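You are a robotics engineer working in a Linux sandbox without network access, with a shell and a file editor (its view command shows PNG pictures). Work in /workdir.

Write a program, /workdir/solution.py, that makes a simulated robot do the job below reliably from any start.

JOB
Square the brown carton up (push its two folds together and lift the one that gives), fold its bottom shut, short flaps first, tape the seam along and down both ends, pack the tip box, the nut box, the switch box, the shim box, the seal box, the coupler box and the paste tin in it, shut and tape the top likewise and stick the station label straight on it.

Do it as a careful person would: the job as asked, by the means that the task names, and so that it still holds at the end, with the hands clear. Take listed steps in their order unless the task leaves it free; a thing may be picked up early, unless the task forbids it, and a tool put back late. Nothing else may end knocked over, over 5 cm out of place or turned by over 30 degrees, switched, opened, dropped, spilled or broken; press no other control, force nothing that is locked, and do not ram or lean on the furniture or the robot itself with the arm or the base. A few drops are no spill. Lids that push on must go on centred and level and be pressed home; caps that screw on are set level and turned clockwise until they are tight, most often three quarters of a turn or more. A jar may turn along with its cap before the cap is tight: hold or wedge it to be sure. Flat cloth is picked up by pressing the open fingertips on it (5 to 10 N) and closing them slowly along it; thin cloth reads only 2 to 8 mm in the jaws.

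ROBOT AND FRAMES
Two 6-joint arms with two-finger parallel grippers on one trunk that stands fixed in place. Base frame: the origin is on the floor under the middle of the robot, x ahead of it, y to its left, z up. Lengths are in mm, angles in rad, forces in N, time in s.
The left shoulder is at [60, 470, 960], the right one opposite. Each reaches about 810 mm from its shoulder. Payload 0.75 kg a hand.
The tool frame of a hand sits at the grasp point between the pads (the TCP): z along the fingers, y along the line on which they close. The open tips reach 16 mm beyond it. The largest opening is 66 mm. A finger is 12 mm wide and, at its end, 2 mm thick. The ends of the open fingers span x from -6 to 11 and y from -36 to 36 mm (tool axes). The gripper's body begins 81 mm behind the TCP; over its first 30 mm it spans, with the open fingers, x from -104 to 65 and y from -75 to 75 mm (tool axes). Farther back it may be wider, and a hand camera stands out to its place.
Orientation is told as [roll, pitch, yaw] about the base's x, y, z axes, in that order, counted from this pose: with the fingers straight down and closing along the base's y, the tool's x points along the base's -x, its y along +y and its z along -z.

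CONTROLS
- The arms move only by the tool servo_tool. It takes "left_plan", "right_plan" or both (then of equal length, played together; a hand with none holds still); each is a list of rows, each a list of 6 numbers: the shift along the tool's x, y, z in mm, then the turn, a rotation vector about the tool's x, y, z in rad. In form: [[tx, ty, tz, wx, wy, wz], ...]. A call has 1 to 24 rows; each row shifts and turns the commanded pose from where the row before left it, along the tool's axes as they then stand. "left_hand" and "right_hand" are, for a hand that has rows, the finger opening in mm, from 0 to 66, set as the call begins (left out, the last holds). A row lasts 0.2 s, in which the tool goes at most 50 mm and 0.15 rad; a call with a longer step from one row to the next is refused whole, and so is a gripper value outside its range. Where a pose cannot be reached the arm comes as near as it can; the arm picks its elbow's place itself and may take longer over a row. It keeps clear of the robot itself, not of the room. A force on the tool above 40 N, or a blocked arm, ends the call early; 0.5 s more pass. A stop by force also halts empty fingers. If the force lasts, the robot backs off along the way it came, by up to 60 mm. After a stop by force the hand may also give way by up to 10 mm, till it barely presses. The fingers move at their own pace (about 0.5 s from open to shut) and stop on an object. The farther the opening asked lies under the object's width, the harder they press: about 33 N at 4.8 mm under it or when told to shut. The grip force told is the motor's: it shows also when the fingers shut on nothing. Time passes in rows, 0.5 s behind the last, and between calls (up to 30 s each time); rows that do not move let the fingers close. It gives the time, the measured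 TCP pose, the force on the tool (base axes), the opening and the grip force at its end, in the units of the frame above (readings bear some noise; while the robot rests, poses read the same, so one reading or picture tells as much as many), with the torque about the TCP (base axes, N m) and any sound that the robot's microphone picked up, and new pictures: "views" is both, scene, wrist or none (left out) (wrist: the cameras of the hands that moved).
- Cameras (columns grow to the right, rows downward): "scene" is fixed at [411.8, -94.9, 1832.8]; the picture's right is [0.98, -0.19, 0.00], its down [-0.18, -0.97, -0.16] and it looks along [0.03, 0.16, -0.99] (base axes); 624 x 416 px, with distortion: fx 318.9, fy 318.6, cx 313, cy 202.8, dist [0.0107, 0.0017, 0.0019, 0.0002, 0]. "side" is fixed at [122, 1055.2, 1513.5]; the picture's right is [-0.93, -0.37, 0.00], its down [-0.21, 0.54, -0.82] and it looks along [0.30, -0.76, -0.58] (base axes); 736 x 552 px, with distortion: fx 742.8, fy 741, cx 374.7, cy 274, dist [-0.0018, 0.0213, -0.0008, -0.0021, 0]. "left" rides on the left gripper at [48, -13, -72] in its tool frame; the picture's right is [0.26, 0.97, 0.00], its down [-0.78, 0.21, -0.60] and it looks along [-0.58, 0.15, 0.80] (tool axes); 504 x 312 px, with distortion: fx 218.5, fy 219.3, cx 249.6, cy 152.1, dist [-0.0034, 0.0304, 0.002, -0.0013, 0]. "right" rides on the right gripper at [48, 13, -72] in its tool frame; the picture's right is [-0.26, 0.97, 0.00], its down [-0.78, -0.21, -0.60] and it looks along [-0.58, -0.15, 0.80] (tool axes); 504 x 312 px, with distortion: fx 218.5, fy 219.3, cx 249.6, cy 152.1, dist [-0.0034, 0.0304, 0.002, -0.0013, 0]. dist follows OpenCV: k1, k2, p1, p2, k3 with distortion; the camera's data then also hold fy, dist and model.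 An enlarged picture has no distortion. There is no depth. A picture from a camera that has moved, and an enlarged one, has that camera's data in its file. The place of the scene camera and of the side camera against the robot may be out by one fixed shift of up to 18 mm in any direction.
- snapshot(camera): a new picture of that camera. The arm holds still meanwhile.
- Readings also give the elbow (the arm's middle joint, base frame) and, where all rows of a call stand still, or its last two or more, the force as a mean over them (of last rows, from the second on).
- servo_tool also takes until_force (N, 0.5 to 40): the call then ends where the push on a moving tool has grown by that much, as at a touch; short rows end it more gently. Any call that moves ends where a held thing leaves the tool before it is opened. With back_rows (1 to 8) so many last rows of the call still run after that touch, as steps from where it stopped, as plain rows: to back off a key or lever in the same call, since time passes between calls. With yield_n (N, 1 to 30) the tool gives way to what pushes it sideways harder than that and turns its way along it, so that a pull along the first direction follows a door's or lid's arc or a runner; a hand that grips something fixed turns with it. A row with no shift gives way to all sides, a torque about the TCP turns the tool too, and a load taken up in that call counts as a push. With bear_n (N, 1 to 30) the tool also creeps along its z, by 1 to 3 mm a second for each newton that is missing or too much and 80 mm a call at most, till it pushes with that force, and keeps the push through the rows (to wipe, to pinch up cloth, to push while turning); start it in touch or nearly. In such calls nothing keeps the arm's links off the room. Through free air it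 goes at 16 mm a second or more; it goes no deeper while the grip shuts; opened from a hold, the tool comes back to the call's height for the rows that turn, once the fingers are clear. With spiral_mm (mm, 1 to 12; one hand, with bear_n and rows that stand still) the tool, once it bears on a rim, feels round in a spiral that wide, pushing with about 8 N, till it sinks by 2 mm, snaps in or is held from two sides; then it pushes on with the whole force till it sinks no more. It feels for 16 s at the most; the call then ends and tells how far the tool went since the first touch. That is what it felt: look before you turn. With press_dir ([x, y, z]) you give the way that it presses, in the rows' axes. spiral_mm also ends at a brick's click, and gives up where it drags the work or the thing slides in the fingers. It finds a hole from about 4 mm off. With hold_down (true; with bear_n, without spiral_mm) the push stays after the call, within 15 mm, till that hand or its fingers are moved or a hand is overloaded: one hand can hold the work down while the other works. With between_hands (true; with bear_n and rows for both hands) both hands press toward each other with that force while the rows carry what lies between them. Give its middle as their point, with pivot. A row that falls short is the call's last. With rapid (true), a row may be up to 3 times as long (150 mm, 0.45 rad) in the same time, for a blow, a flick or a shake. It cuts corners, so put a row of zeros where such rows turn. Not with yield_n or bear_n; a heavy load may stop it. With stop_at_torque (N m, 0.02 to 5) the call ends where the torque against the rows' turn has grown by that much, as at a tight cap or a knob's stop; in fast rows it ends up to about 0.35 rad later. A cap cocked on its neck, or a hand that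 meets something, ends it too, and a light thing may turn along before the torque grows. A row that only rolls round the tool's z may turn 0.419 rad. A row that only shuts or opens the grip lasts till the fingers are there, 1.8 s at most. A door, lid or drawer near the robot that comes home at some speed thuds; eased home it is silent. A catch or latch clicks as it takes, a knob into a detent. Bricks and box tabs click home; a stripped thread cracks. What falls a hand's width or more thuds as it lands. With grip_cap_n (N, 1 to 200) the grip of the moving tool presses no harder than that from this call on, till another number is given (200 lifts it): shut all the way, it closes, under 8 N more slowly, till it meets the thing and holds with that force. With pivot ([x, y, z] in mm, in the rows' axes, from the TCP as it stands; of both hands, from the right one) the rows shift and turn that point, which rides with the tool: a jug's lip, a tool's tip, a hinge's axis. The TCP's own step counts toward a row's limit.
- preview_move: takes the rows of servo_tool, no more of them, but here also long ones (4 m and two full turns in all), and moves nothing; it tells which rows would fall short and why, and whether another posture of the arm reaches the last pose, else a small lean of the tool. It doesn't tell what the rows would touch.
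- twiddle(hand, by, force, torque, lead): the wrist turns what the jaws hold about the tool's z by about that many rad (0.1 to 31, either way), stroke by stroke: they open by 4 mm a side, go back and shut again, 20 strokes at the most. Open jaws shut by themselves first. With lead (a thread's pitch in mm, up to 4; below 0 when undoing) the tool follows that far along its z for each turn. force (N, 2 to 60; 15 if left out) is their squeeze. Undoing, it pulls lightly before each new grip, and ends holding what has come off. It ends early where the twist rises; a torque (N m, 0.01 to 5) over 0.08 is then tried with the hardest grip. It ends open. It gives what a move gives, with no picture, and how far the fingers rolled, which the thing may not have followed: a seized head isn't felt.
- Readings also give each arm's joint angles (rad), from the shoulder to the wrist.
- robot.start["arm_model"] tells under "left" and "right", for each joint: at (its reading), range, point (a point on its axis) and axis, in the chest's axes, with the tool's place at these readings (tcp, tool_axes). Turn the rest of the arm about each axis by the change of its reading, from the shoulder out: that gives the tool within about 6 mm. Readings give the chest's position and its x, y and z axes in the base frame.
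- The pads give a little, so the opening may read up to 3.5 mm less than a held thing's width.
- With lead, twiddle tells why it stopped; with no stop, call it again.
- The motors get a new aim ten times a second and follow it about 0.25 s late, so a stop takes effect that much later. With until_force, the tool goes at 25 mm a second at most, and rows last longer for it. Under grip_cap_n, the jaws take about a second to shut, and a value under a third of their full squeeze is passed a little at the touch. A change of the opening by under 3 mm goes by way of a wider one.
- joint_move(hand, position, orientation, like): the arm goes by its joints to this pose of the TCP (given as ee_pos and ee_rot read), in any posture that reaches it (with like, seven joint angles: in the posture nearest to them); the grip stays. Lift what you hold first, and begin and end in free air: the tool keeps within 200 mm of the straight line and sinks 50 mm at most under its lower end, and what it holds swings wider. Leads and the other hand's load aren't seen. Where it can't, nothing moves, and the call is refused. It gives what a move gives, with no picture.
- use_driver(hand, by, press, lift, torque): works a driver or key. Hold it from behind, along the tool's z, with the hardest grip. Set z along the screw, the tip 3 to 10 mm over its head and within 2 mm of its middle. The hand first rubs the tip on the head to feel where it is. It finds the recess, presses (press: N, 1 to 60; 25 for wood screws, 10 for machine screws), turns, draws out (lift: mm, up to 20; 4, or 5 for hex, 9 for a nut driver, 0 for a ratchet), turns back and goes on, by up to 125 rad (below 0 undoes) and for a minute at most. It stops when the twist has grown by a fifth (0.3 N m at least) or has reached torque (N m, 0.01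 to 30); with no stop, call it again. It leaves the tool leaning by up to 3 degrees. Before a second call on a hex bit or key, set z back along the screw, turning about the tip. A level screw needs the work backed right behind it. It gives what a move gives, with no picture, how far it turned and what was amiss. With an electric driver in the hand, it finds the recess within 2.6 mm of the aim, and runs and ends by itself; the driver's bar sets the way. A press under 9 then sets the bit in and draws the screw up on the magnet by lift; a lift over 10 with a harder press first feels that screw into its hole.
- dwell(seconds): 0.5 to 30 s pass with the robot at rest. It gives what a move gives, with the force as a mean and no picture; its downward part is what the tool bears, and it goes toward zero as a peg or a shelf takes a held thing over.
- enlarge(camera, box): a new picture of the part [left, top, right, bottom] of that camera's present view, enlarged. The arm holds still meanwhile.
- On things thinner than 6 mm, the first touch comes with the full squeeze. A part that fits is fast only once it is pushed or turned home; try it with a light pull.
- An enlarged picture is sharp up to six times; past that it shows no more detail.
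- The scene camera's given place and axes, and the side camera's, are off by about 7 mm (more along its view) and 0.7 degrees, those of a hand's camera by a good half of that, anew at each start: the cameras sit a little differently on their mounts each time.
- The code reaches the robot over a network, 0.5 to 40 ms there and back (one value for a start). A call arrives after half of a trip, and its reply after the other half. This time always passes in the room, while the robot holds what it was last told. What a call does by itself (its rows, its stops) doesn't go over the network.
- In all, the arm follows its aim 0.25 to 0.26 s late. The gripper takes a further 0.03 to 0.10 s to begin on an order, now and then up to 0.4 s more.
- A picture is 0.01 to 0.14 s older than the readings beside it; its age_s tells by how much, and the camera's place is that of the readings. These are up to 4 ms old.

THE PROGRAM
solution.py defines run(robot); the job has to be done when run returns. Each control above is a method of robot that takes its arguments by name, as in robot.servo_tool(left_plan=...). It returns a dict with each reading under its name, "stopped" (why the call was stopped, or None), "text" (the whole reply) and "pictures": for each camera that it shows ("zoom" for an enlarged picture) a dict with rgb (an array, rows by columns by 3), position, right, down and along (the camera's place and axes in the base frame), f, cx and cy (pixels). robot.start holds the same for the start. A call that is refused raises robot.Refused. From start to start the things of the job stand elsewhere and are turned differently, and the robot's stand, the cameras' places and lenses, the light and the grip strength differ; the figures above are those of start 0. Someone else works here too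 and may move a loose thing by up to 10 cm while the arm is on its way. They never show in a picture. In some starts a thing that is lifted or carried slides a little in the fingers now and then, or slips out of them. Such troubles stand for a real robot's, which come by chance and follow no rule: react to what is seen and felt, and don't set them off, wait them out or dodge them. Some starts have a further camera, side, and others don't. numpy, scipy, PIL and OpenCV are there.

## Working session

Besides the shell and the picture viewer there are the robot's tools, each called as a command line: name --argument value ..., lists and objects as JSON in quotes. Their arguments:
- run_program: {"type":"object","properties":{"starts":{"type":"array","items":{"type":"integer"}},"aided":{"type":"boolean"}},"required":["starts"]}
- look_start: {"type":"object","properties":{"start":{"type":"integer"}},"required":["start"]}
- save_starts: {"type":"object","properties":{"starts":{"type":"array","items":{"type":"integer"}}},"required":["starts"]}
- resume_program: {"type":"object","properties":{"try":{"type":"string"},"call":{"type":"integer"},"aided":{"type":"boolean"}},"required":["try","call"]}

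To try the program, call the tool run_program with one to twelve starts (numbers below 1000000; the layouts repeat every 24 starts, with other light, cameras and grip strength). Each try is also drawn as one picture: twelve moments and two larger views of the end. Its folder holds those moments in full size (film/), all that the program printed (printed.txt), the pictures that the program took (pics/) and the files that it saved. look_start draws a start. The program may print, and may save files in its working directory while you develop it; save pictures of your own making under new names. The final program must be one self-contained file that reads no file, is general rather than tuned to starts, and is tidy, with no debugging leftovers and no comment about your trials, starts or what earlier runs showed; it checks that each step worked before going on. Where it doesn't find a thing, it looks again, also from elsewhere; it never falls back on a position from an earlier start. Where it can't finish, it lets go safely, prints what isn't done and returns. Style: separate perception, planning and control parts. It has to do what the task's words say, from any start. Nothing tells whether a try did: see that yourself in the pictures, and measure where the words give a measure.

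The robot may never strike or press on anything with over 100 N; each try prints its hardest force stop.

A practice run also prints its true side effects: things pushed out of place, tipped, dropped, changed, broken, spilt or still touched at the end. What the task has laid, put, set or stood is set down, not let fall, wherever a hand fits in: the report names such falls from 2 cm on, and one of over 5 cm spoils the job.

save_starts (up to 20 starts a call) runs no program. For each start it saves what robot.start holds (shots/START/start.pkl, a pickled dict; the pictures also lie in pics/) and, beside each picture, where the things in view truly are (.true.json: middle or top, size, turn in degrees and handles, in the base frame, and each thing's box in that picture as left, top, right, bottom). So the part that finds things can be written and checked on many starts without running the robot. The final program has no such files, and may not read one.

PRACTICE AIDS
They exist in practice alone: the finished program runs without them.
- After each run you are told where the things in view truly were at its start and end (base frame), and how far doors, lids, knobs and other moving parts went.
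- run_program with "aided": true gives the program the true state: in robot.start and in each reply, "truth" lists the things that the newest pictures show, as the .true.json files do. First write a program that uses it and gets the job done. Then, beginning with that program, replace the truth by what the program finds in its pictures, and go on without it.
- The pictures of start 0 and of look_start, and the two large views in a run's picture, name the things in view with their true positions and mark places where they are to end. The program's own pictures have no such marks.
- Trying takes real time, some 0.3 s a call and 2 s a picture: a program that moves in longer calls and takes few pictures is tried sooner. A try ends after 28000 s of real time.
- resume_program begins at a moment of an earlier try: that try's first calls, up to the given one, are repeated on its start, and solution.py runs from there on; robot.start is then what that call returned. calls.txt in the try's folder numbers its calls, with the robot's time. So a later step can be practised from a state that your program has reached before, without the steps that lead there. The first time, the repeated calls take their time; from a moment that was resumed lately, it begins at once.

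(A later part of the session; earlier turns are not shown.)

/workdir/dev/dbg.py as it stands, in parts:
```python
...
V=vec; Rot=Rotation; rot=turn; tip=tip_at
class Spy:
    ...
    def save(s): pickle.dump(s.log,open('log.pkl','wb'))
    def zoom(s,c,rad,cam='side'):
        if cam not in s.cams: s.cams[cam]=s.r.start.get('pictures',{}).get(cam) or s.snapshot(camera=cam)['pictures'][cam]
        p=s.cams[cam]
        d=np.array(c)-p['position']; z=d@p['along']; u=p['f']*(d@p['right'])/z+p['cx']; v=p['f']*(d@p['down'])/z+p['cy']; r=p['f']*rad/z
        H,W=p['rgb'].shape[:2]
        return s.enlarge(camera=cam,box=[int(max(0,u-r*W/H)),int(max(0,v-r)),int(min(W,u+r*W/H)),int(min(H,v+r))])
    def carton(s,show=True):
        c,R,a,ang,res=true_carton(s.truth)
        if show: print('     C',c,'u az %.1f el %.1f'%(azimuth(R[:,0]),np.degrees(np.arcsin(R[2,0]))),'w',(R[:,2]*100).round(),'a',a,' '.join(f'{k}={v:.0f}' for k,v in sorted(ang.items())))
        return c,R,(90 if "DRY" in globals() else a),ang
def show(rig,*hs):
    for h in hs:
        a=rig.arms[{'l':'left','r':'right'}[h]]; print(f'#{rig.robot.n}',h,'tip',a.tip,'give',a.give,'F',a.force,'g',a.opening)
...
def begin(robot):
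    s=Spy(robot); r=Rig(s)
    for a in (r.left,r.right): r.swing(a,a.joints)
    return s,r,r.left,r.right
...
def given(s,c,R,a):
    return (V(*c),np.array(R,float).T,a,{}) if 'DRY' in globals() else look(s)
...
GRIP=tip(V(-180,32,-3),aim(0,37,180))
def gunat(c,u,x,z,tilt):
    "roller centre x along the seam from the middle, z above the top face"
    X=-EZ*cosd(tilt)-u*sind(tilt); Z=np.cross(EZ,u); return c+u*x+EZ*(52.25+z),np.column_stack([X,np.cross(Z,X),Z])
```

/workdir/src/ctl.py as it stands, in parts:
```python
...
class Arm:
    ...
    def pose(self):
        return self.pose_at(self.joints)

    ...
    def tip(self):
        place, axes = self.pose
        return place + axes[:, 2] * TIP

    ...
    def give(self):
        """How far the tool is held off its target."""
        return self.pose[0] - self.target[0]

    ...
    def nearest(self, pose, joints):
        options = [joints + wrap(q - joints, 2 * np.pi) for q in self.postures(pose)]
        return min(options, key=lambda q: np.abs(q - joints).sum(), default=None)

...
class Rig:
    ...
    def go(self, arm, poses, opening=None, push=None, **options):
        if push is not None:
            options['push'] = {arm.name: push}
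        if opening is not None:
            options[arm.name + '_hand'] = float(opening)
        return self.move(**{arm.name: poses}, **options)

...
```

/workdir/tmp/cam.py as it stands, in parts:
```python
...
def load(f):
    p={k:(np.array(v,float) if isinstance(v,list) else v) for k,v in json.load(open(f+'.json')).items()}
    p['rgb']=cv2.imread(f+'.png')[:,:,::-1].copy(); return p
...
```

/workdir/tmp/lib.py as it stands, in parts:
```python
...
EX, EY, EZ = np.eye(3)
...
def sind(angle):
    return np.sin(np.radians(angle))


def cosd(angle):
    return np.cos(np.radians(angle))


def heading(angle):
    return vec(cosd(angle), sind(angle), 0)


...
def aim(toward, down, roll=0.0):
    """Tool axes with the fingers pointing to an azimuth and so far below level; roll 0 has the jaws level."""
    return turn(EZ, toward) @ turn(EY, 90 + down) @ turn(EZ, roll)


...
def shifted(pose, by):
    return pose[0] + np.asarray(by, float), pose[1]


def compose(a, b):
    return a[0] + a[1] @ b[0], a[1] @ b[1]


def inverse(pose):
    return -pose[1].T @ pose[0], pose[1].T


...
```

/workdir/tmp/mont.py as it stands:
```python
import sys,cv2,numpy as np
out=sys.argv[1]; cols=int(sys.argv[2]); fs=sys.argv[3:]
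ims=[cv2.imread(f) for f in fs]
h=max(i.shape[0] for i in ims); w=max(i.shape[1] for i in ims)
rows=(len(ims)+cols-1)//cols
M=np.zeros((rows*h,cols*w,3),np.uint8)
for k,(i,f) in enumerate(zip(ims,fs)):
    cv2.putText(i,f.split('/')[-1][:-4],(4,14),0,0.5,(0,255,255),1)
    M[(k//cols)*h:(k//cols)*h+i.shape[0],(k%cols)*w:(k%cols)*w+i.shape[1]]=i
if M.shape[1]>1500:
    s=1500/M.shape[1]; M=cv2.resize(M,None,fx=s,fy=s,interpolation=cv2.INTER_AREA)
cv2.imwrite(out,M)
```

View /workdir/tmp/a.png

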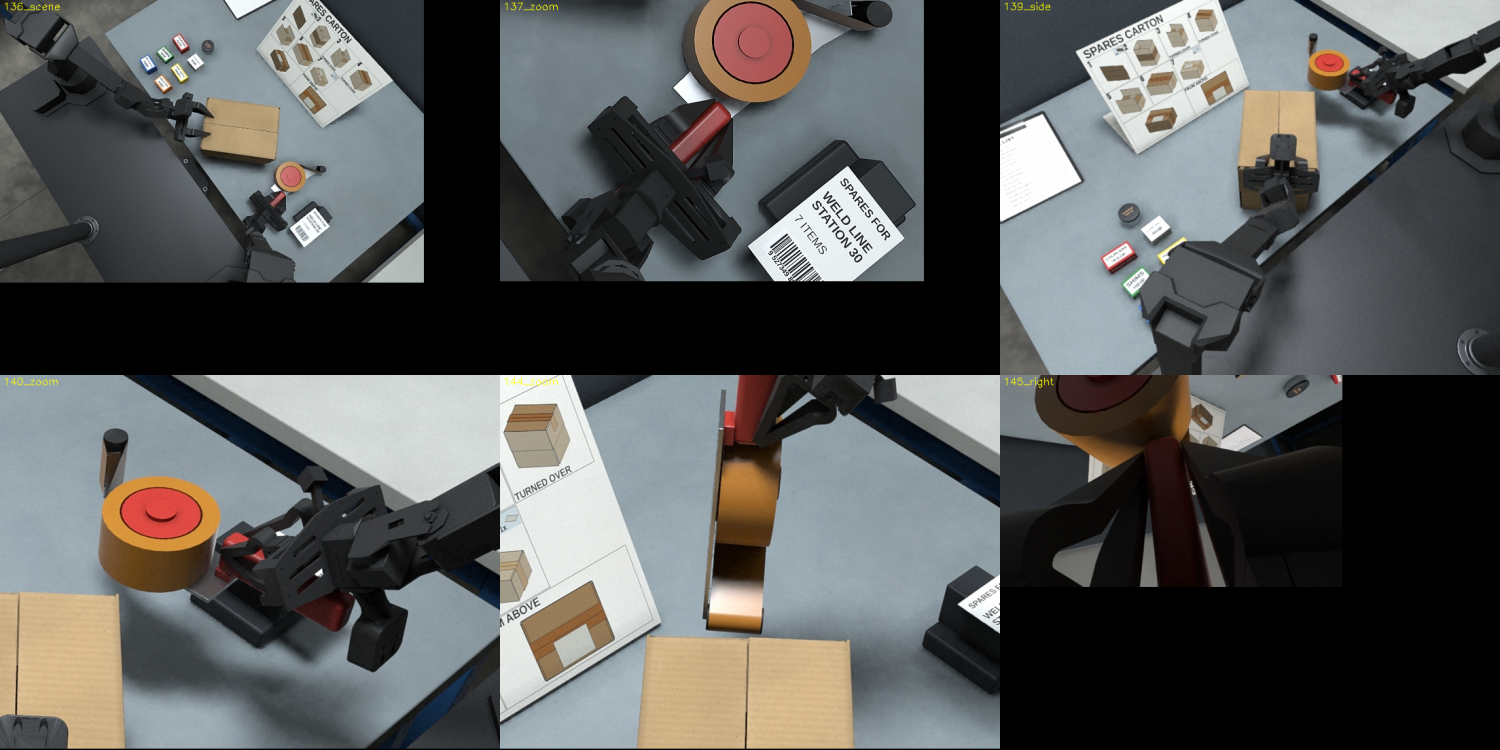

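```bash
cd /workdir && tail -4 runs/037_start13/calls.txt | cut -c1-150
cat > dev/e25.py <<'E'
def run(robot):
    s,r,L,Rr=begin(robot); g=lambda: given(s,(401,-42,876),[heading(135),heading(45),-EZ],90)
    Rr.load=0.5; c,R,a,_=g(); u=R[:,0]
    r.go(L,L.target,push=-EZ*11)
    GR=tip(V(-173,32,-3),aim(0,39,180)); Rr.contact=inverse(GR)[0]
    P=lambda x,z,t=0: compose(gunat(c,u,x,z,t),GR)
    def rep():
        show(r,'r'); s.carton(); t=s.T.get('red tape gun'); print('   ',t and (V(*t['centre'])-compose(Rr.pose,compose(inverse(GR),(V(-142.2,50.3,0),np.eye(3))))[0],V(*t['handles'][0])-compose(Rr.pose,compose(inverse(GR),(V(-234,32,0),np.eye(3))))[0]),s.log[-1].get('right_ft_torque'))
    r.go(Rr,P(-145,-50)); rep()
    r.go(Rr,P(-135.5,-50),speed=30,push=u*4); rep(); s.zoom([490,-130,900],110,'scene')
    r.go(Rr,P(-135.5,-2),speed=40); rep(); s.zoom([490,-130,930],110)
    for b in (30,60,90): r.go(Rr,P(-123.5-12*cosd(b),12*sind(b)),speed=40,push=u*4*cosd(b)-EZ*6*sind(b))
    rep(); s.zoom([490,-130,950],110)
    r.go(Rr,P(-60,12),speed=40); rep(); s.zoom([450,-90,950],130); s.zoom([470,-110,930],130,'scene')
    r.go(Rr,P(0,12),speed=40); rep(); s.zoom([450,-90,950],130); s.zoom([470,-110,930],130,'scene')
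    s.save()
E
./mx e25.py; ./dry runs/037_start13
```

```text
111 173.8 s servo_tool
112 178.9 s servo_tool
113 179.0 s enlarge
114 179.0 s snapshot
dry ok, t=17
```

resume_program --try "runs/037_start13" --call 112 --aided true

```text
start 13: the program ran to its end; ended at 194 s after 21 calls; force stops 0; side effects: spares left bottom is still touched; spares back bottom is still touched; spares front bottom is still touched; spares gun is still touched; picture: runs/038_start13/film.png
truly, at the start (base frame, mm): brown carton middle [413.0, 105.0, 742.0], turned -90.0 degrees; tip box middle [298.0, 305.0, 756.0], turned -87.0 degrees; brown carton inside top [368.0, 105.0, 828.0], turned -90.0 degrees; nut box middle [298.0, 410.0, 758.0], turned -94.0 degrees; switch box middle [378.0, 305.0, 754.0], turned -92.0 degrees; shim box middle [378.0, 410.0, 751.0], turned -85.0 degrees; seal box middle [458.0, 305.0, 755.0], turned -88.0 degrees; coupler box middle [458.0, 410.0, 755.0], turned -93.0 degrees; paste tin middle [538.0, 330.0, 757.0], turned -90.0 degrees; station label middle [403.0, -445.0, 815.0], turned -90.0 degrees; brown carton back bottom flap middle [319.0, -65.0, 752.0], turned to 0.0 degrees (shut 90.0, open 0.0); brown carton front bottom flap middle [319.0, 105.0, 742.0], turned to 0.0 degrees (shut 90.0, open 0.0); brown carton left bottom flap middle [323.0, 140.0, 749.0], turned to 0.0 degrees (shut 90.0, open 0.0); brown carton back wall middle [413.0, -65.0, 752.0], turned to 178.0 degrees (shut 90.0, open 0.0); brown carton left wall middle [413.0, 140.0, 749.0], turned to 2.0 degrees (shut 90.0, open 0.0); brown carton back top flap middle [507.0, -65.0, 752.0], turned to 0.0 degrees (shut 90.0, open 0.0)
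truly, at the end (base frame, mm): brown carton middle [291.0, -52.0, 876.0], turned -44.0 degrees; tip box middle [298.0, 305.0, 756.0], turned -87.0 degrees; brown carton inside top [351.0, 11.0, 921.0], turned -44.0 degrees; nut box middle [298.0, 410.0, 758.0], turned -94.0 degrees; switch box middle [378.0, 305.0, 754.0], turned -92.0 degrees; shim box middle [378.0, 410.0, 751.0], turned -85.0 degrees; seal box middle [458.0, 305.0, 755.0], turned -88.0 degrees; coupler box middle [458.0, 410.0, 755.0], turned -93.0 degrees; paste tin middle [538.0, 330.0, 757.0], turned -90.0 degrees; station label middle [403.0, -445.0, 815.0], turned -90.0 degrees; brown carton front bottom flap middle [320.0, -21.0, 929.0], turned to 87.9 degrees (shut 90.0, open 0.0); brown carton left bottom flap middle [294.0, 65.0, 923.0], turned to 89.7 degrees (shut 90.0, open 0.0); brown carton back bottom flap middle [382.0, 41.0, 928.0], turned to 89.3 degrees (shut 90.0, open 0.0); red tape gun middle [468.0, -103.0, 1081.0], turned -15.0 degrees; brown carton left wall middle [263.0, 95.0, 876.0], turned to 89.5 degrees (shut 90.0, open 0.0); brown carton right bottom flap middle [408.0, -44.0, 923.0], turned to 89.7 degrees (shut 90.0, open 0.0)
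truly, parts that move: brown carton back bottom flap turns from 90 (shut) to 0 (open) degrees: 0 at the start, -1.4 to 90.3 on the way, 89.3 at the end; brown carton front bottom flap turns from 90 (shut) to 0 (open) degrees: 0 at the start, -1.4 to 90.3 on the way, 87.9 at the end; brown carton left bottom flap turns from 90 (shut) to 0 (open) degrees: 0 at the start, 0 to 90 on the way, 89.7 at the end; brown carton back wall turns from 90 (shut) to 0 (open) degrees: 178 at the start, 89.1 to 178 on the way, 89.5 at the end; brown carton left wall turns from 90 (shut) to 0 (open) degrees: 2 at the start, 2 to 90.9 on the way, 89.5 at the end; brown carton back top flap turns from 90 (shut) to 0 (open) degrees: 0 at the start, 0 to 0 on the way, 0 at the end; brown carton right bottom flap turns from 90 (shut) to 0 (open) degrees: 72 at the start, 72 to 92.2 on the way, 89.7 at the end; brown carton right wall turns from 90 (shut) to 0 (open) degrees: 87.4 at the start, 87.4 to 87.7 on the way, 87.7 at the end
     C [401.2 -42.1 876.2] u az 135.6 el -0.1 w [   0.   -0. -100.] a 90.8 bb=90 fb=88 lb=90
#5 r tip [ 529.  -164.9 1050.5] give [-0.9 -1.1 -1. ] F [12.4  6.6 -2. ] g 21.7
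     C [401.4 -42.1 876.3] u az 135.7 el -0.1 w [   0.   -0. -100.] a 90.8 bb=90 fb=89 lb=90
    (array([3.2, 3. , 1.2]), array([-0.1, -4.3,  2.5])) [-0.02, 0.28, 0.04]
#6 r tip [ 523.  -156.9 1048.7] give [-0.1  0.2 -2.8] F [12.4  2.7 -4.2] g 21.7
     C [401.1 -41.8 877.3] u az 135.5 el -0.5 w [   1.   -1. -100.] a 90.8 bb=90 fb=89 lb=90
    (array([2.5, 3.1, 0.8]), array([-0.5, -3.9,  3.3])) [-0.21, -0.37, -0.04]
#9 r tip [ 521.7 -150.5 1096.8] give [-1.3  6.4 -2.8] F [-7.3 -7.5 -9.9] g 21.7
     C [398.1 -39.1 880.3] u az 135.5 el -2.1 w [   3.   -3. -100.] a 90.8 bb=90 fb=89 lb=90
    (array([2.5, 2.4, 1.7]), array([-0.1, -4.7,  3.2])) [-0.08, -0.39, -0.03]
#14 r tip [ 519.5 -155.3 1104.2] give [ 5.1 -6.3 -9.2] F [13.7  5.6  1.7] g 21.7
     C [401.3 -42.1 876.3] u az 135.6 el -0.2 w [   0.   -0. -100.] a 90.8 bb=89 fb=88 lb=90
    (array([2.8, 2. , 0.4]), array([-0.9, -3.9,  2.8])) [-0.08, -0.13, 0.03]
  !! 16 ['heard: rip']
#16 r tip [ 478.5 -112.6 1105.6] give [ 9.4 -7.9 -7.7] F [12.   6.3  1.2] g 21.7
     C [365.1  -4.4 876.4] u az 135.6 el -0.2 w [   0.   -0. -100.] a 90.5 bb=89 fb=88 lb=90
    (array([4.3, 0.5, 0.7]), array([ 0.8, -6.1,  2.4])) [-0.23, -0.15, 0.01]
#19 r tip [ 451.2  -85.2 1109.8] give [ 24.4 -22.1  -3.6] F [ 2.4 -7.9 -2.3] g 22.0
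     C [351.2  10.3 876.2] u az 136.2 el -0.0 w [   0.    0. -100.] a 89.5 bb=89 fb=88 lb=90 rb=90
    (array([ 4.6, -1.2,  0.7]), array([-2.5, -3. ,  1.4])) [-0.82, -0.38, 0.0]
```

```bash
cd /workdir && ./sh '*zoom' 3 7
```

```text
23:58
runs/038_start13
```

View /workdir/tmp/a.png

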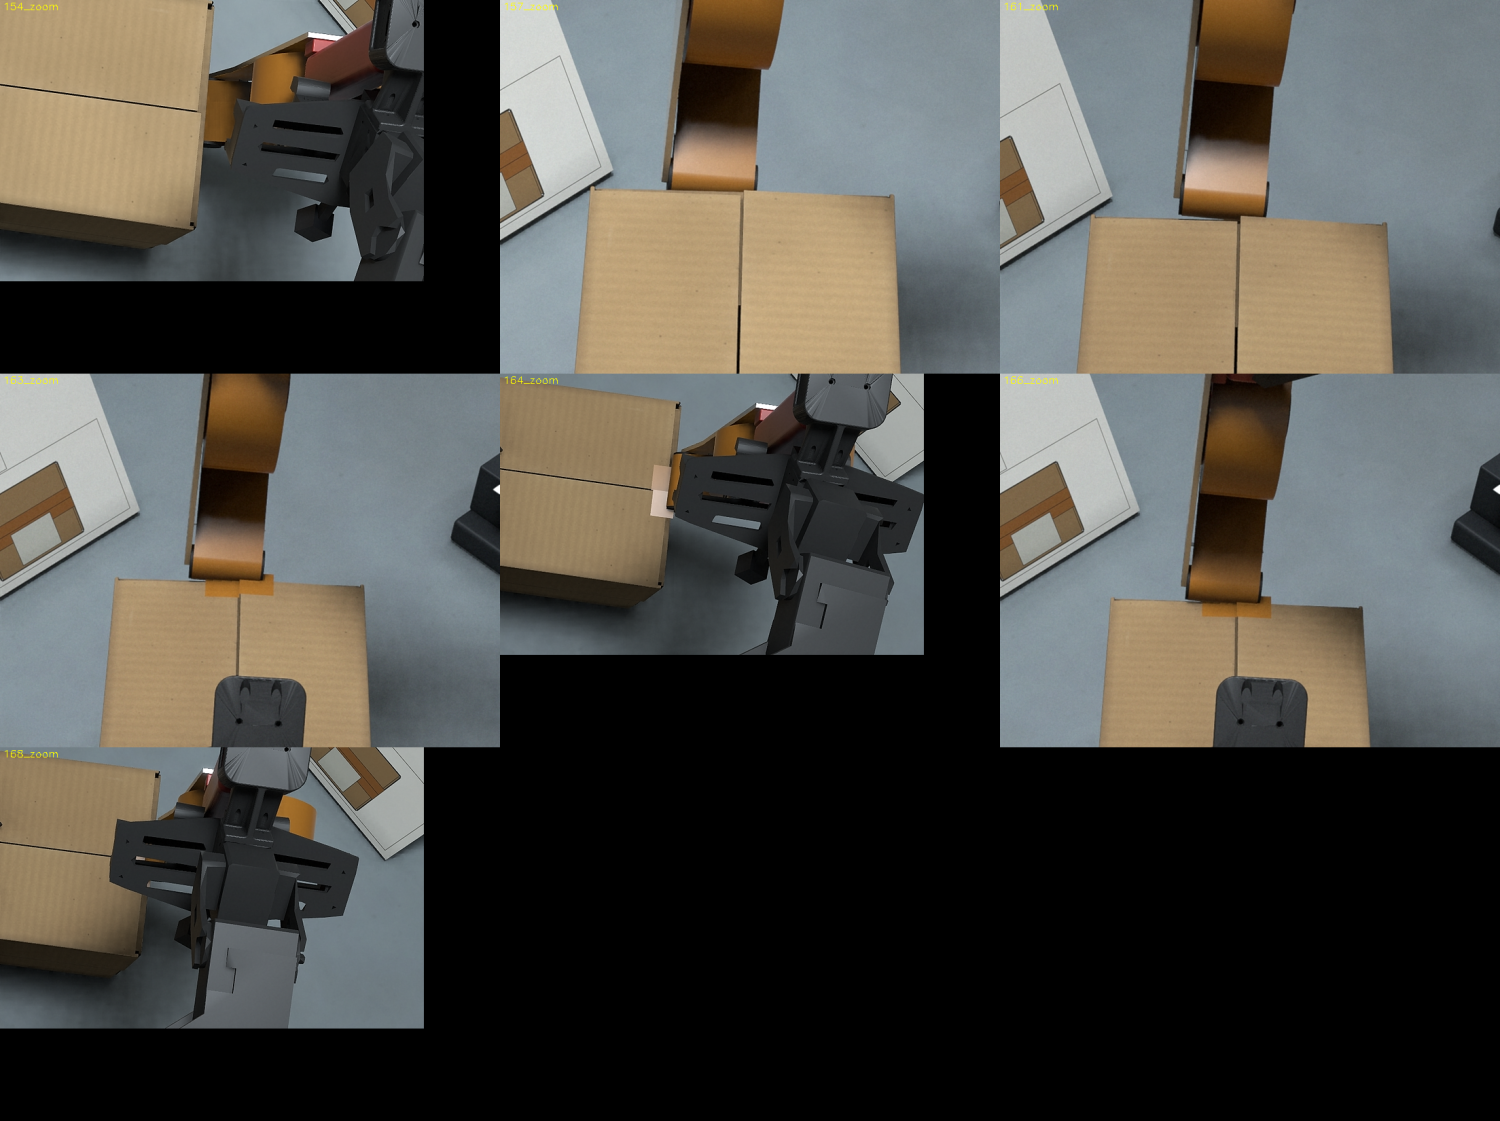

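```bash
cd /workdir && ./lg 0 30; python3 - <<'E'
import pickle
for i,e in enumerate(pickle.load(open('/workdir/runs/038_start13/log.pkl','rb'))):
    if 't' in e: print(i,e['t'],e['left_wrist_force'],e['right_wrist_force'],e['right_joint angles'],[t['name'] for t in e['truth'] if 'tape' in t['name']],e.get('heard'))
print(e.keys())
E
python3 tmp/mont.py tmp/a.png 2 runs/038_start13/pics/164_zoom.png runs/038_start13/pics/166_zoom.png
```

```text
0 [335.  22. 937.] [ 562. -193. 1059.] [401. -42. 876.] az 136 [   0.   -0. -100.] 91
1 [335.  22. 938.] [ 562. -193. 1059.] [401. -42. 876.] az 136 [   0.   -0. -100.] 91
2 [335.  21. 938.] [ 562. -193. 1049.] [401. -42. 876.] az 136 [   0.   -0. -100.] 91
4 [335.  21. 938.] [ 561. -193. 1048.] [401. -42. 876.] az 136 [   0.   -0. -100.] 91
5 [335.  21. 938.] [ 529. -165. 1051.] [401. -42. 876.] az 136 [   0.   -0. -100.] 91
6 [335.  21. 938.] [ 522. -156. 1049.] [401. -42. 877.] az 136 [   1.   -1. -100.] 91
9 [335.  20. 938.] [ 521. -150. 1098.] [398. -39. 880.] az 136 [   3.   -3. -100.] 91
12 [335.  20. 939.] [ 519. -151. 1102.] [398. -38. 881.] az 136 [   3.   -3. -100.] 91
13 [335.  20. 939.] [ 519. -153. 1104.] [398. -38. 881.] az 136 [   3.   -3. -100.] 91
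14 [335.  20. 939.] [ 519. -155. 1104.] [401. -42. 876.] az 136 [   0.   -0. -100.] 91
16 [335.  20. 939.] [ 479. -113. 1106.] [365.  -4. 876.] az 136 [   0.   -0. -100.] 90
19 [334.  20. 938.] [ 451.  -85. 1109.] [351.  10. 876.] az 136 [   0.    0. -100.] 90
0 178.9 [0.3, 0.2, 9.4] [-10.6, -4.8, -7.0] [0.419, 0.316, 0.0, 1.239, 0.274, 0.99, -0.457] ['red tape gun'] None
1 179.7 [1.3, 0.8, 6.4] [-8.8, -4.3, -7.0] [0.419, 0.316, 0.0, 1.239, 0.274, 0.99, -0.457] ['red tape gun'] None
2 180.4 [0.0, 0.5, 7.5] [0.6, 0.5, -1.4] [0.419, 0.332, 0.0, 1.241, 0.271, 0.997, -0.454] ['red tape gun'] None
4 181.8 [-1.4, 0.2, 4.9] [0.3, -0.1, -2.0] [0.419, 0.332, 0.0, 1.244, 0.271, 0.997, -0.454] ['red tape gun'] None
5 183.4 [-0.5, 0.6, 5.6] [12.4, 6.6, -2.0] [0.51, 0.239, 0.0, 1.393, 0.229, 0.867, -0.372] ['red tape gun'] None
6 184.5 [0.2, -0.8, 5.7] [12.4, 2.7, -4.2] [0.532, 0.236, 0.0, 1.403, 0.216, 0.857, -0.375] ['red tape gun'] None
9 186.6 [-0.2, 0.0, 6.7] [-7.3, -7.5, -9.9] [0.541, 0.243, 0.0, 1.236, 0.199, 1.007, -0.337] ['red tape gun'] None
12 187.6 [0.4, 0.3, 5.8] [-6.7, -7.5, -9.2] [0.545, 0.246, 0.0, 1.208, 0.187, 1.044, -0.319] ['red tape gun'] None
13 188.5 [0.3, 0.0, 6.2] [2.3, -0.8, -8.7] [0.545, 0.246, 0.0, 1.199, 0.18, 1.056, -0.302] ['red tape gun'] None
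14 189.5 [0.6, -0.2, 6.2] [13.7, 5.6, 1.7] [0.546, 0.241, 0.0, 1.204, 0.162, 1.056, -0.281] ['red tape gun'] None
16 191.8 [-0.3, -0.6, 4.8] [12.0, 6.3, 1.2] [0.688, 0.206, 0.0, 1.25, 0.056, 1.026, -0.131] ['red tape gun'] rip
19 194.3 [-1.2, 2.4, 6.4] [2.4, -7.9, -2.3] [0.799, 0.194, 0.0, 1.258, -0.065, 1.019, -0.005] ['red tape gun'] None
dict_keys(['stopped', 'text', '3.57 times; it has an f, cx and cy of its own', 'truth'])
```

View /workdir/runs/038_start13/film.png

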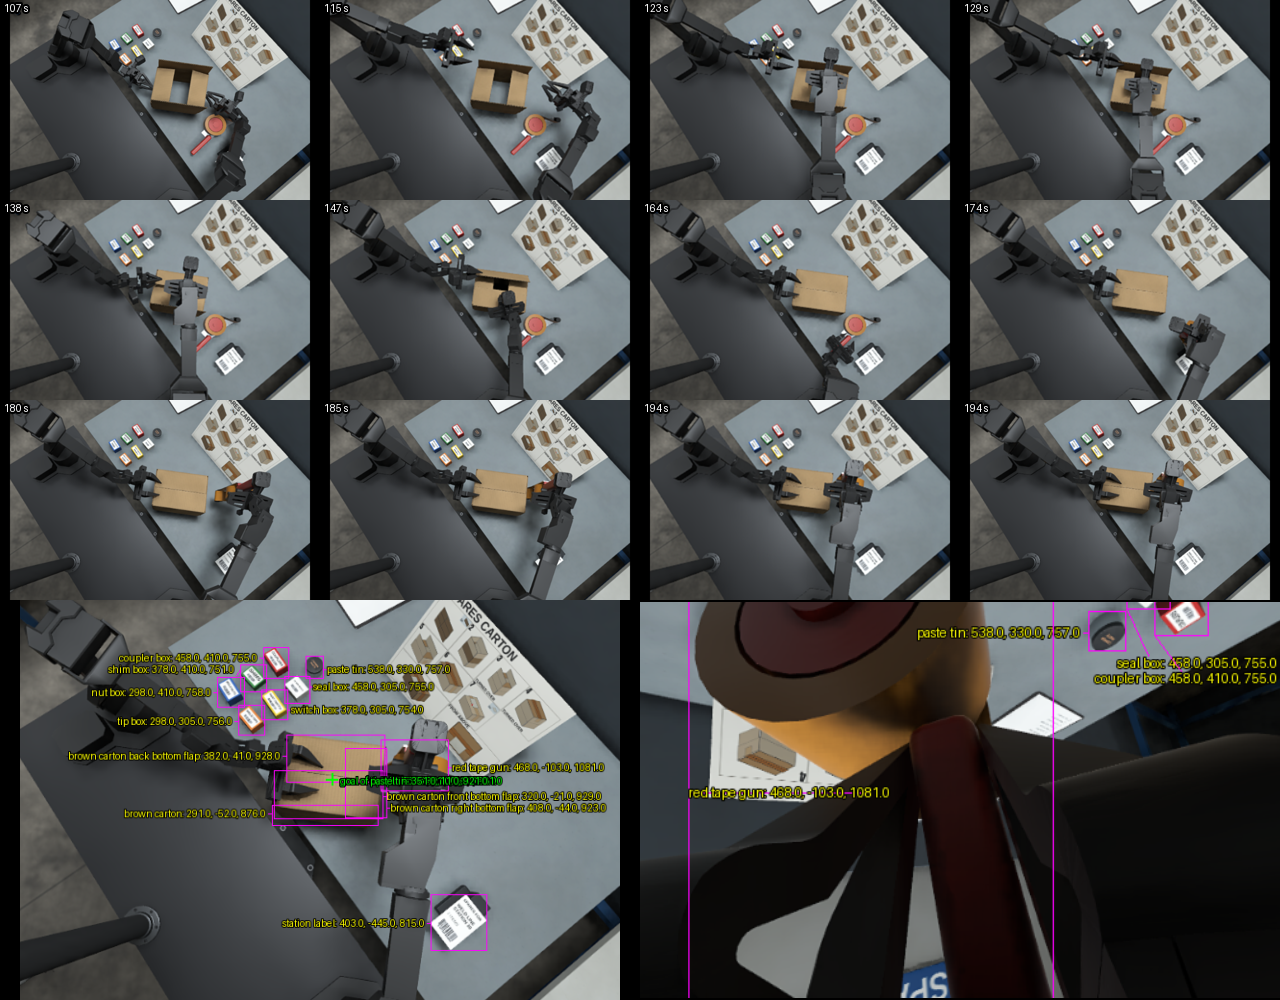

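```bash
cd /workdir && cat >> dev/dbg.py <<'E'
def roller(s,arm,GR):
    "true roller centre from gun centre+handle, with the roll about that line taken from the hand"
    t=s.T.get('red tape gun'); G=compose(arm.pose,inverse(GR))
    if not t or 'DRY' in globals(): return G[0]
    return G[0]+V(*t['centre'])-compose(G,(V(-142.2,50.3,0),np.eye(3)))[0]
def waist(arm):
    q=arm.nearest(arm.command,arm.joints); p=arm.pose[0]+arm.pose[1]@arm.contact-arm.shoulder
    return np.degrees(q[0]-arm.joints[0])/0.8/np.hypot(*p[:2])*1000
E
cat > dev/e25.py <<'E'
def run(robot):
    s,r,L,Rr=begin(robot); g=lambda: given(s,(401,-42,876),[heading(135),heading(45),-EZ],90)
    Rr.load=0.5; c,R,a,_=g(); u=R[:,0]; c=c+np.cross(EZ,u)*6
    r.go(L,shifted(L.target,-EZ*4),push=-EZ*16)
    GR=tip(V(-173,32,-3),aim(0,39,180)); Rr.contact=inverse(GR)[0]
    P=lambda x,z,t=0: compose(gunat(c,u,x,z,t),GR)
    def rep():
        k,K,_,ang=s.carton(False); p=(roller(s,Rr,GR)-k)@K*V(1,1,-1)-V(0,0,52.25)
        print(s.n,'roller',p,'carton',k,'el %.1f'%np.degrees(K[2,0]),'give',Rr.give@R,'Fw %.1f'%waist(Rr),Rr.force,L.force,ang.get('fb'),ang.get('bb'))
    r.go(Rr,P(-145,-50)); rep()
    r.go(Rr,P(-135.5,-50),speed=30,push=u*3); rep()
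    r.go(Rr,P(-135.5,0),speed=40); rep()
    r.go(Rr,P(-133,28),speed=40,push=EZ*2); rep(); s.zoom([490,-130,930],110)
    r.go(Rr,P(-108,24),speed=40,push=u*3); rep(); s.zoom([490,-130,950],110)
    r.go(Rr,P(-108,12),speed=40,push=u*3-EZ*3); rep()
    for x in (-80,-50,-20,10):
        r.go(Rr,P(x,12),speed=40); rep()
        if x in(-50,10): s.zoom([450,-90,950],130)
    s.zoom([470,-110,930],130,'scene')
    s.save()
E
./mx e25.py; ./dry runs/037_start13
```

```text
dry ok, t=20
```

resume_program --try "runs/037_start13" --call 112 --aided true

```text
start 13: the program ran to its end; ended at 197 s after 21 calls; force stops 0; side effects: spares back bottom is still touched; spares front bottom is still touched; spares gun is still touched; picture: runs/039_start13/film.png
truly, at the start (base frame, mm): brown carton middle [413.0, 105.0, 742.0], turned -90.0 degrees; tip box middle [298.0, 305.0, 756.0], turned -87.0 degrees; brown carton inside top [368.0, 105.0, 828.0], turned -90.0 degrees; nut box middle [298.0, 410.0, 758.0], turned -94.0 degrees; switch box middle [378.0, 305.0, 754.0], turned -92.0 degrees; shim box middle [378.0, 410.0, 751.0], turned -85.0 degrees; seal box middle [458.0, 305.0, 755.0], turned -88.0 degrees; coupler box middle [458.0, 410.0, 755.0], turned -93.0 degrees; paste tin middle [538.0, 330.0, 757.0], turned -90.0 degrees; station label middle [403.0, -445.0, 815.0], turned -90.0 degrees; brown carton back bottom flap middle [319.0, -65.0, 752.0], turned to 0.0 degrees (shut 90.0, open 0.0); brown carton front bottom flap middle [319.0, 105.0, 742.0], turned to 0.0 degrees (shut 90.0, open 0.0); brown carton left bottom flap middle [323.0, 140.0, 749.0], turned to 0.0 degrees (shut 90.0, open 0.0); brown carton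 back wall middle [413.0, -65.0, 752.0], turned to 178.0 degrees (shut 90.0, open 0.0); brown carton left wall middle [413.0, 140.0, 749.0], turned to 2.0 degrees (shut 90.0, open 0.0); brown carton back top flap middle [507.0, -65.0, 752.0], turned to 0.0 degrees (shut 90.0, open 0.0)
truly, at the end (base frame, mm): brown carton middle [341.0, -105.0, 876.0], turned -44.0 degrees; tip box middle [298.0, 305.0, 756.0], turned -87.0 degrees; brown carton inside top [402.0, -43.0, 921.0], turned -44.0 degrees; nut box middle [298.0, 410.0, 758.0], turned -94.0 degrees; switch box middle [378.0, 305.0, 754.0], turned -92.0 degrees; shim box middle [378.0, 410.0, 751.0], turned -85.0 degrees; seal box middle [458.0, 305.0, 755.0], turned -88.0 degrees; coupler box middle [458.0, 410.0, 755.0], turned -93.0 degrees; paste tin middle [538.0, 330.0, 757.0], turned -90.0 degrees; station label middle [403.0, -445.0, 815.0], turned -90.0 degrees; brown carton left bottom flap middle [346.0, 13.0, 923.0], turned to 90.0 degrees (shut 90.0, open 0.0); brown carton left wall middle [314.0, 43.0, 876.0], turned to 90.8 degrees (shut 90.0, open 0.0); red tape gun middle [423.0, -64.0, 1081.0], turned 64.0 degrees; brown carton front bottom flap middle [372.0, -74.0, 927.0], turned to 90.3 degrees (shut 90.0, open 0.0); brown carton back bottom flap middle [431.0, -10.0, 927.0], turned to 90.3 degrees (shut 90.0, open 0.0); brown carton back wall middle [461.0, 21.0, 876.0], turned to 89.2 degrees (shut 90.0, open 0.0)
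truly, parts that move: brown carton back bottom flap turns from 90 (shut) to 0 (open) degrees: 0 at the start, 0 to 90.3 on the way, 90.3 at the end; brown carton front bottom flap turns from 90 (shut) to 0 (open) degrees: 0 at the start, 0 to 90.3 on the way, 90.3 at the end; brown carton left bottom flap turns from 90 (shut) to 0 (open) degrees: 0 at the start, 0 to 90 on the way, 90 at the end; brown carton back wall turns from 90 (shut) to 0 (open) degrees: 178 at the start, 89.2 to 178 on the way, 89.2 at the end; brown carton left wall turns from 90 (shut) to 0 (open) degrees: 2 at the start, 2 to 90.8 on the way, 90.8 at the end; brown carton back top flap turns from 90 (shut) to 0 (open) degrees: 0 at the start, 0 to 0 on the way, 0 at the end
     C [401.2 -42.1 876.2] u az 135.6 el -0.1 w [   0.   -0. -100.] a 90.8 bb=90 fb=88 lb=90
5 roller [-145.1   -3.5  -57.9] carton [401.3 -42.1 876.3] el -0.1 give [-1.2 -1.4  0.7] Fw 0.6 [12.5  6.8 -2. ] [ 1.4  0.4 16.5] 90.3 90.3
6 roller [-140.1   -1.6  -58.9] carton [401.3 -42.1 876.3] el -0.1 give [-1.8 -0.2  2. ] Fw 3.5 [14.1  4.5 -2.4] [ 1.3 -0.1 16.5] 90.3 90.3
7 roller [-138.6   -0.7   -8.8] carton [401.3 -42.1 876.3] el -0.1 give [0.1 2.  2.7] Fw 3.0 [ -7.2  -6.4 -10.1] [ 1.3 -1.1 16.5] 90.3 90.3
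8 roller [-131.6    3.2   23.2] carton [401.3 -42.1 876.3] el -0.1 give [ 1.   3.2 -1.1] Fw 0.1 [-10.9  -5.6 -11.3] [ 0.2  0.6 15.9] 90.3 90.3
11 roller [-93.4  -0.3  14.8] carton [401.3 -42.1 876.3] el -0.1 give [13.7  2.3  2.3] Fw 0.3 [13.3  8.2  1.4] [ 0.8  0.2 16.4] 90.3 90.3
  !! 13 ['heard: rip']
13 roller [-90.7   1.3  10.9] carton [401.3 -42.1 876.3] el -0.1 give [14.6  1.2 -4.6] Fw 0.2 [7.3 3.8 4. ] [ 1.6  0.3 15.7] 90.3 90.3
  !! 14 ['heard: rip']
14 roller [-66.4   0.9  10.8] carton [401.3 -42.1 876.3] el -0.1 give [11.1  0.5 -4.8] Fw 1.0 [9.9 7.1 5.7] [ 1.3 -0.6 16.5] 90.3 90.3
  !! 15 ['heard: rip']
15 roller [-38.4   0.2  10.8] carton [401.3 -42.1 876.3] el -0.1 give [10.2 -0.3 -5.2] Fw 1.2 [9.  7.3 4.9] [ 1.  -0.3 16.4] 90.3 90.3
  !! 17 ['heard: rip']
17 roller [-9.1  0.4 10.9] carton [401.3 -42.1 876.3] el -0.1 give [10.3 -0.7 -4.4] Fw 1.0 [8.2 6.6 4.8] [ 1.3 -0.3 17.1] 90.3 90.3
  !! 18 ['heard: rip']
18 roller [21.2  1.5 11. ] carton [401.3 -42.1 876.3] el -0.1 give [11.7  0.1 -5.3] Fw 0.6 [-3.9 -6.7 -1.5] [ 0.6  0.2 15.6] 90.3 90.3
```

```bash
cd /workdir && ./sh '*zoom' 3 7
```

```text
00:01
runs/039_start13
```

View /workdir/tmp/a.png

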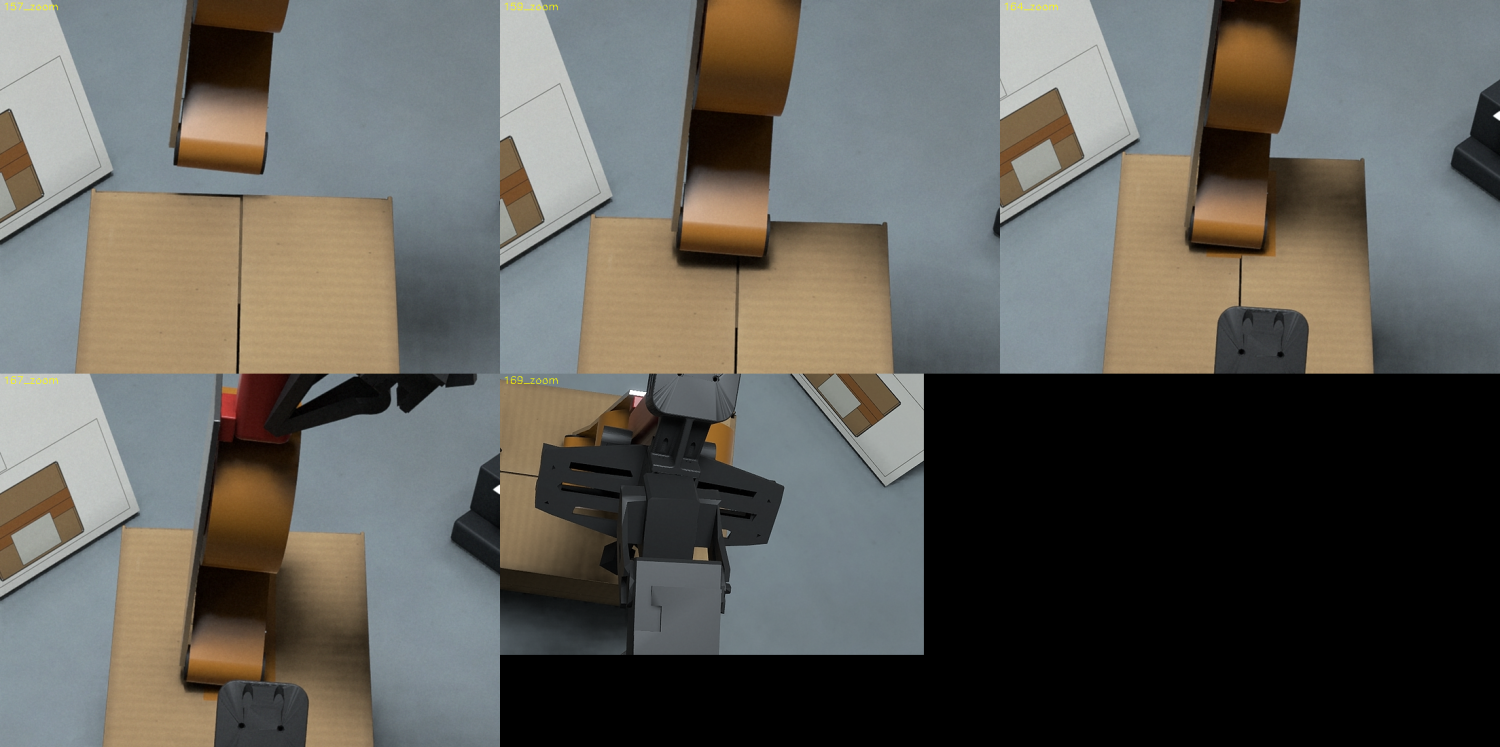

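```bash
cd /workdir && tail -5 runs/039_start13/calls.txt && cat > dev/e26.py <<'E'
def run(robot):
    s,r,L,Rr=begin(robot); g=lambda: given(s,(401,-42,876),[heading(135),heading(45),-EZ],90)
    Rr.load=0.5; c,R,a,_=g(); u=R[:,0]; v=np.cross(EZ,u); c=c+v*6
    r.go(L,shifted(L.target,-EZ*4),push=-EZ*16)
    GR=tip(V(-173,32,-3),aim(0,39,180)); Rr.contact=inverse(GR)[0]
    P=lambda x,z,t=0: compose(gunat(c,u,x,z,t),GR)
    def rep():
        k,K,_,ang=s.carton(False); p=(roller(s,Rr,GR)-k)@K*V(1,1,-1)-V(0,0,52.25)
        print(s.n,'roller',p,'carton',k,'el %.1f'%np.degrees(K[2,0]),'give',Rr.give@R,'Fw %.1f'%waist(Rr),Rr.force,L.force,ang.get('fb'),ang.get('bb'))
    r.go(Rr,P(20,40)); rep()
    r.go(Rr,shifted(P(20,60),v*150)); rep(); s.zoom([470,-110,930],150,'scene'); s.zoom([450,-90,950],180)
    r.go(Rr,[shifted(P(-170,30,-10),v*50),P(-160,-45,-20)]); rep()
    r.go(Rr,P(-135.5,-45,-20),speed=30,push=u*3); rep()
    r.go(Rr,P(-135.5,-20,-20),speed=40); rep()
    r.go(Rr,P(-135.5,5,-20),speed=40); rep()
    r.go(Rr,P(-133,28,-20),speed=40,push=EZ*2); rep(); s.zoom([490,-130,930],110)
    r.go(Rr,shifted(P(20,60),v*150),push=0*EZ); rep(); s.zoom([470,-110,930],150,'scene')
    r.go(L,[L.target,shifted(L.target,EZ*40+u*30)],push=0*EZ); rep(); s.zoom([450,-90,950],180); s.snapshot(camera='left')
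    s.save()
E
./mx e26.py; ./dry runs/039_start13
```

```text
129 195.7 s servo_tool
130 197.3 s servo_tool
131 197.3 s enlarge
132 197.3 s snapshot
133 197.4 s enlarge
dry ok, t=23
```

resume_program --try "runs/039_start13" --call 130 --aided true

```text
start 13: the program ran to its end; ended at 218 s after 21 calls; force stops 0; side effects: spares back bottom is still touched; spares gun is still touched; picture: runs/040_start13/film.png
truly, at the start (base frame, mm): brown carton middle [413.0, 105.0, 742.0], turned -90.0 degrees; tip box middle [298.0, 305.0, 756.0], turned -87.0 degrees; brown carton inside top [368.0, 105.0, 828.0], turned -90.0 degrees; nut box middle [298.0, 410.0, 758.0], turned -94.0 degrees; switch box middle [378.0, 305.0, 754.0], turned -92.0 degrees; shim box middle [378.0, 410.0, 751.0], turned -85.0 degrees; seal box middle [458.0, 305.0, 755.0], turned -88.0 degrees; coupler box middle [458.0, 410.0, 755.0], turned -93.0 degrees; paste tin middle [538.0, 330.0, 757.0], turned -90.0 degrees; station label middle [403.0, -445.0, 815.0], turned -90.0 degrees; brown carton back bottom flap middle [319.0, -65.0, 752.0], turned to 0.0 degrees (shut 90.0, open 0.0); brown carton front bottom flap middle [319.0, 105.0, 742.0], turned to 0.0 degrees (shut 90.0, open 0.0); brown carton left bottom flap middle [323.0, 140.0, 749.0], turned to 0.0 degrees (shut 90.0, open 0.0); brown carton back wall middle [413.0, -65.0, 752.0], turned to 178.0 degrees (shut 90.0, open 0.0); brown carton left wall middle [413.0, 140.0, 749.0], turned to 2.0 degrees (shut 90.0, open 0.0); brown carton back top flap middle [507.0, -65.0, 752.0], turned to 0.0 degrees (shut 90.0, open 0.0)
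truly, at the end (base frame, mm): brown carton middle [341.0, -103.0, 876.0], turned -44.0 degrees; tip box middle [298.0, 305.0, 756.0], turned -87.0 degrees; brown carton inside top [401.0, -41.0, 921.0], turned -44.0 degrees; nut box middle [298.0, 410.0, 758.0], turned -94.0 degrees; switch box middle [378.0, 305.0, 754.0], turned -92.0 degrees; shim box middle [378.0, 410.0, 751.0], turned -85.0 degrees; seal box middle [458.0, 305.0, 755.0], turned -88.0 degrees; coupler box middle [458.0, 410.0, 755.0], turned -93.0 degrees; paste tin middle [538.0, 330.0, 757.0], turned -90.0 degrees; station label middle [403.0, -445.0, 815.0], turned -90.0 degrees; red tape gun middle [318.0, -174.0, 1130.0], turned 59.0 degrees; brown carton left bottom flap middle [345.0, 14.0, 925.0], turned to 87.9 degrees (shut 90.0, open 0.0); brown carton left wall middle [313.0, 44.0, 876.0], turned to 90.1 degrees (shut 90.0, open 0.0); brown carton front bottom flap middle [365.0, -78.0, 953.0], turned to 52.9 degrees (shut 90.0, open 0.0); brown carton back bottom flap middle [436.0, -4.0, 951.0], turned to 56.9 degrees (shut 90.0, open 0.0); brown carton back wall middle [461.0, 22.0, 876.0], turned to 89.9 degrees (shut 90.0, open 0.0)
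truly, parts that move: brown carton back bottom flap turns from 90 (shut) to 0 (open) degrees: 0 at the start, 0 to 90.3 on the way, 56.9 at the end; brown carton front bottom flap turns from 90 (shut) to 0 (open) degrees: 0 at the start, 0 to 90.3 on the way, 52.9 at the end; brown carton left bottom flap turns from 90 (shut) to 0 (open) degrees: 0 at the start, 0 to 90 on the way, 87.9 at the end; brown carton back wall turns from 90 (shut) to 0 (open) degrees: 178 at the start, 89.2 to 178 on the way, 89.9 at the end; brown carton left wall turns from 90 (shut) to 0 (open) degrees: 2 at the start, 2 to 90.8 on the way, 90.1 at the end; brown carton back top flap turns from 90 (shut) to 0 (open) degrees: 0 at the start, 0 to 0 on the way, 0 at the end
  !! 2 ['heard: rip']
     C [401.3 -42.1 876.3] u az 135.6 el -0.1 w [   0.   -0. -100.] a 90.8 bb=90 fb=90 lb=90
5 roller [17.3 -0.8 41.3] carton [401.2 -42.1 876.3] el -0.1 give [ 0.1  2.  -0.6] Fw 0.4 [ -6.2  -8.6 -10.8] [ 0.7 -1.1 16.4] 90.3 90.3
  !! 6 ['heard: snap']
6 roller [  17.9 -151.4   59.4] carton [401.4 -42.  876.3] el -0.2 give [1.6 2.1 1.6] Fw -0.1 [5.7 7.7 0.6] [ 1.1 -1.3 17.1] 90.3 90.3
11 roller [-161.7   -0.   -43.9] carton [401.5 -42.  876.3] el -0.1 give [-1.6  2.   1. ] Fw -0.5 [-11.9  -2.4  -5.8] [ 0.5 -0.5 17. ] 90.3 90.3
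12 roller [-138.9   -3.5  -45.8] carton [401.4 -42.  876.3] el -0.2 give [-2.5 -1.1  2.1] Fw 3.7 [16.6  1.7 -2.3] [ 1.2  0.6 17.4] 90.3 90.3
13 roller [-138.6   -0.8  -14.4] carton [401.2 -42.1 876.3] el -0.1 give [ 0.4  1.4 -3.6] Fw 2.9 [ 1.8 -1.6 -8.8] [ 0.3 -1.1 18.1] 90.3 90.3
14 roller [-126.5    0.7    7.9] carton [401.4 -42.  876.3] el -0.2 give [7.9 4.5 0.4] Fw 1.0 [-10.6  -4.8  -8. ] [ 0.7 -0.7 16.9] 90.3 90.3
15 roller [-132.5    0.2   30.6] carton [401.4 -42.  876.3] el -0.2 give [ 0.3  2.7 -0.3] Fw -0.1 [-8.8 -2.4 -7.2] [ 0.  -0.3 17. ] 90.3 90.3
17 roller [  18.9 -152.3   59.6] carton [401.5 -42.  876.3] el -0.1 give [1.5 1.  1.1] Fw -0.1 [4.8 6.6 0.1] [ 0.6 -0.7 17.3] 90.3 90.3
  !! 19 ['heard: rip']
19 roller [  18.1 -153.4   59.5] carton [401.1 -40.6 876.3] el -0.1 give [1.4 0.6 1.8] Fw -0.1 [ 3.9  6.1 -0.9] [ 2.7 -7.1 -3. ] 52.9 56.9
```

```bash
cd /workdir && ./sh '*[mt]' 3 7
```

```text
00:06
runs/040_start13
```

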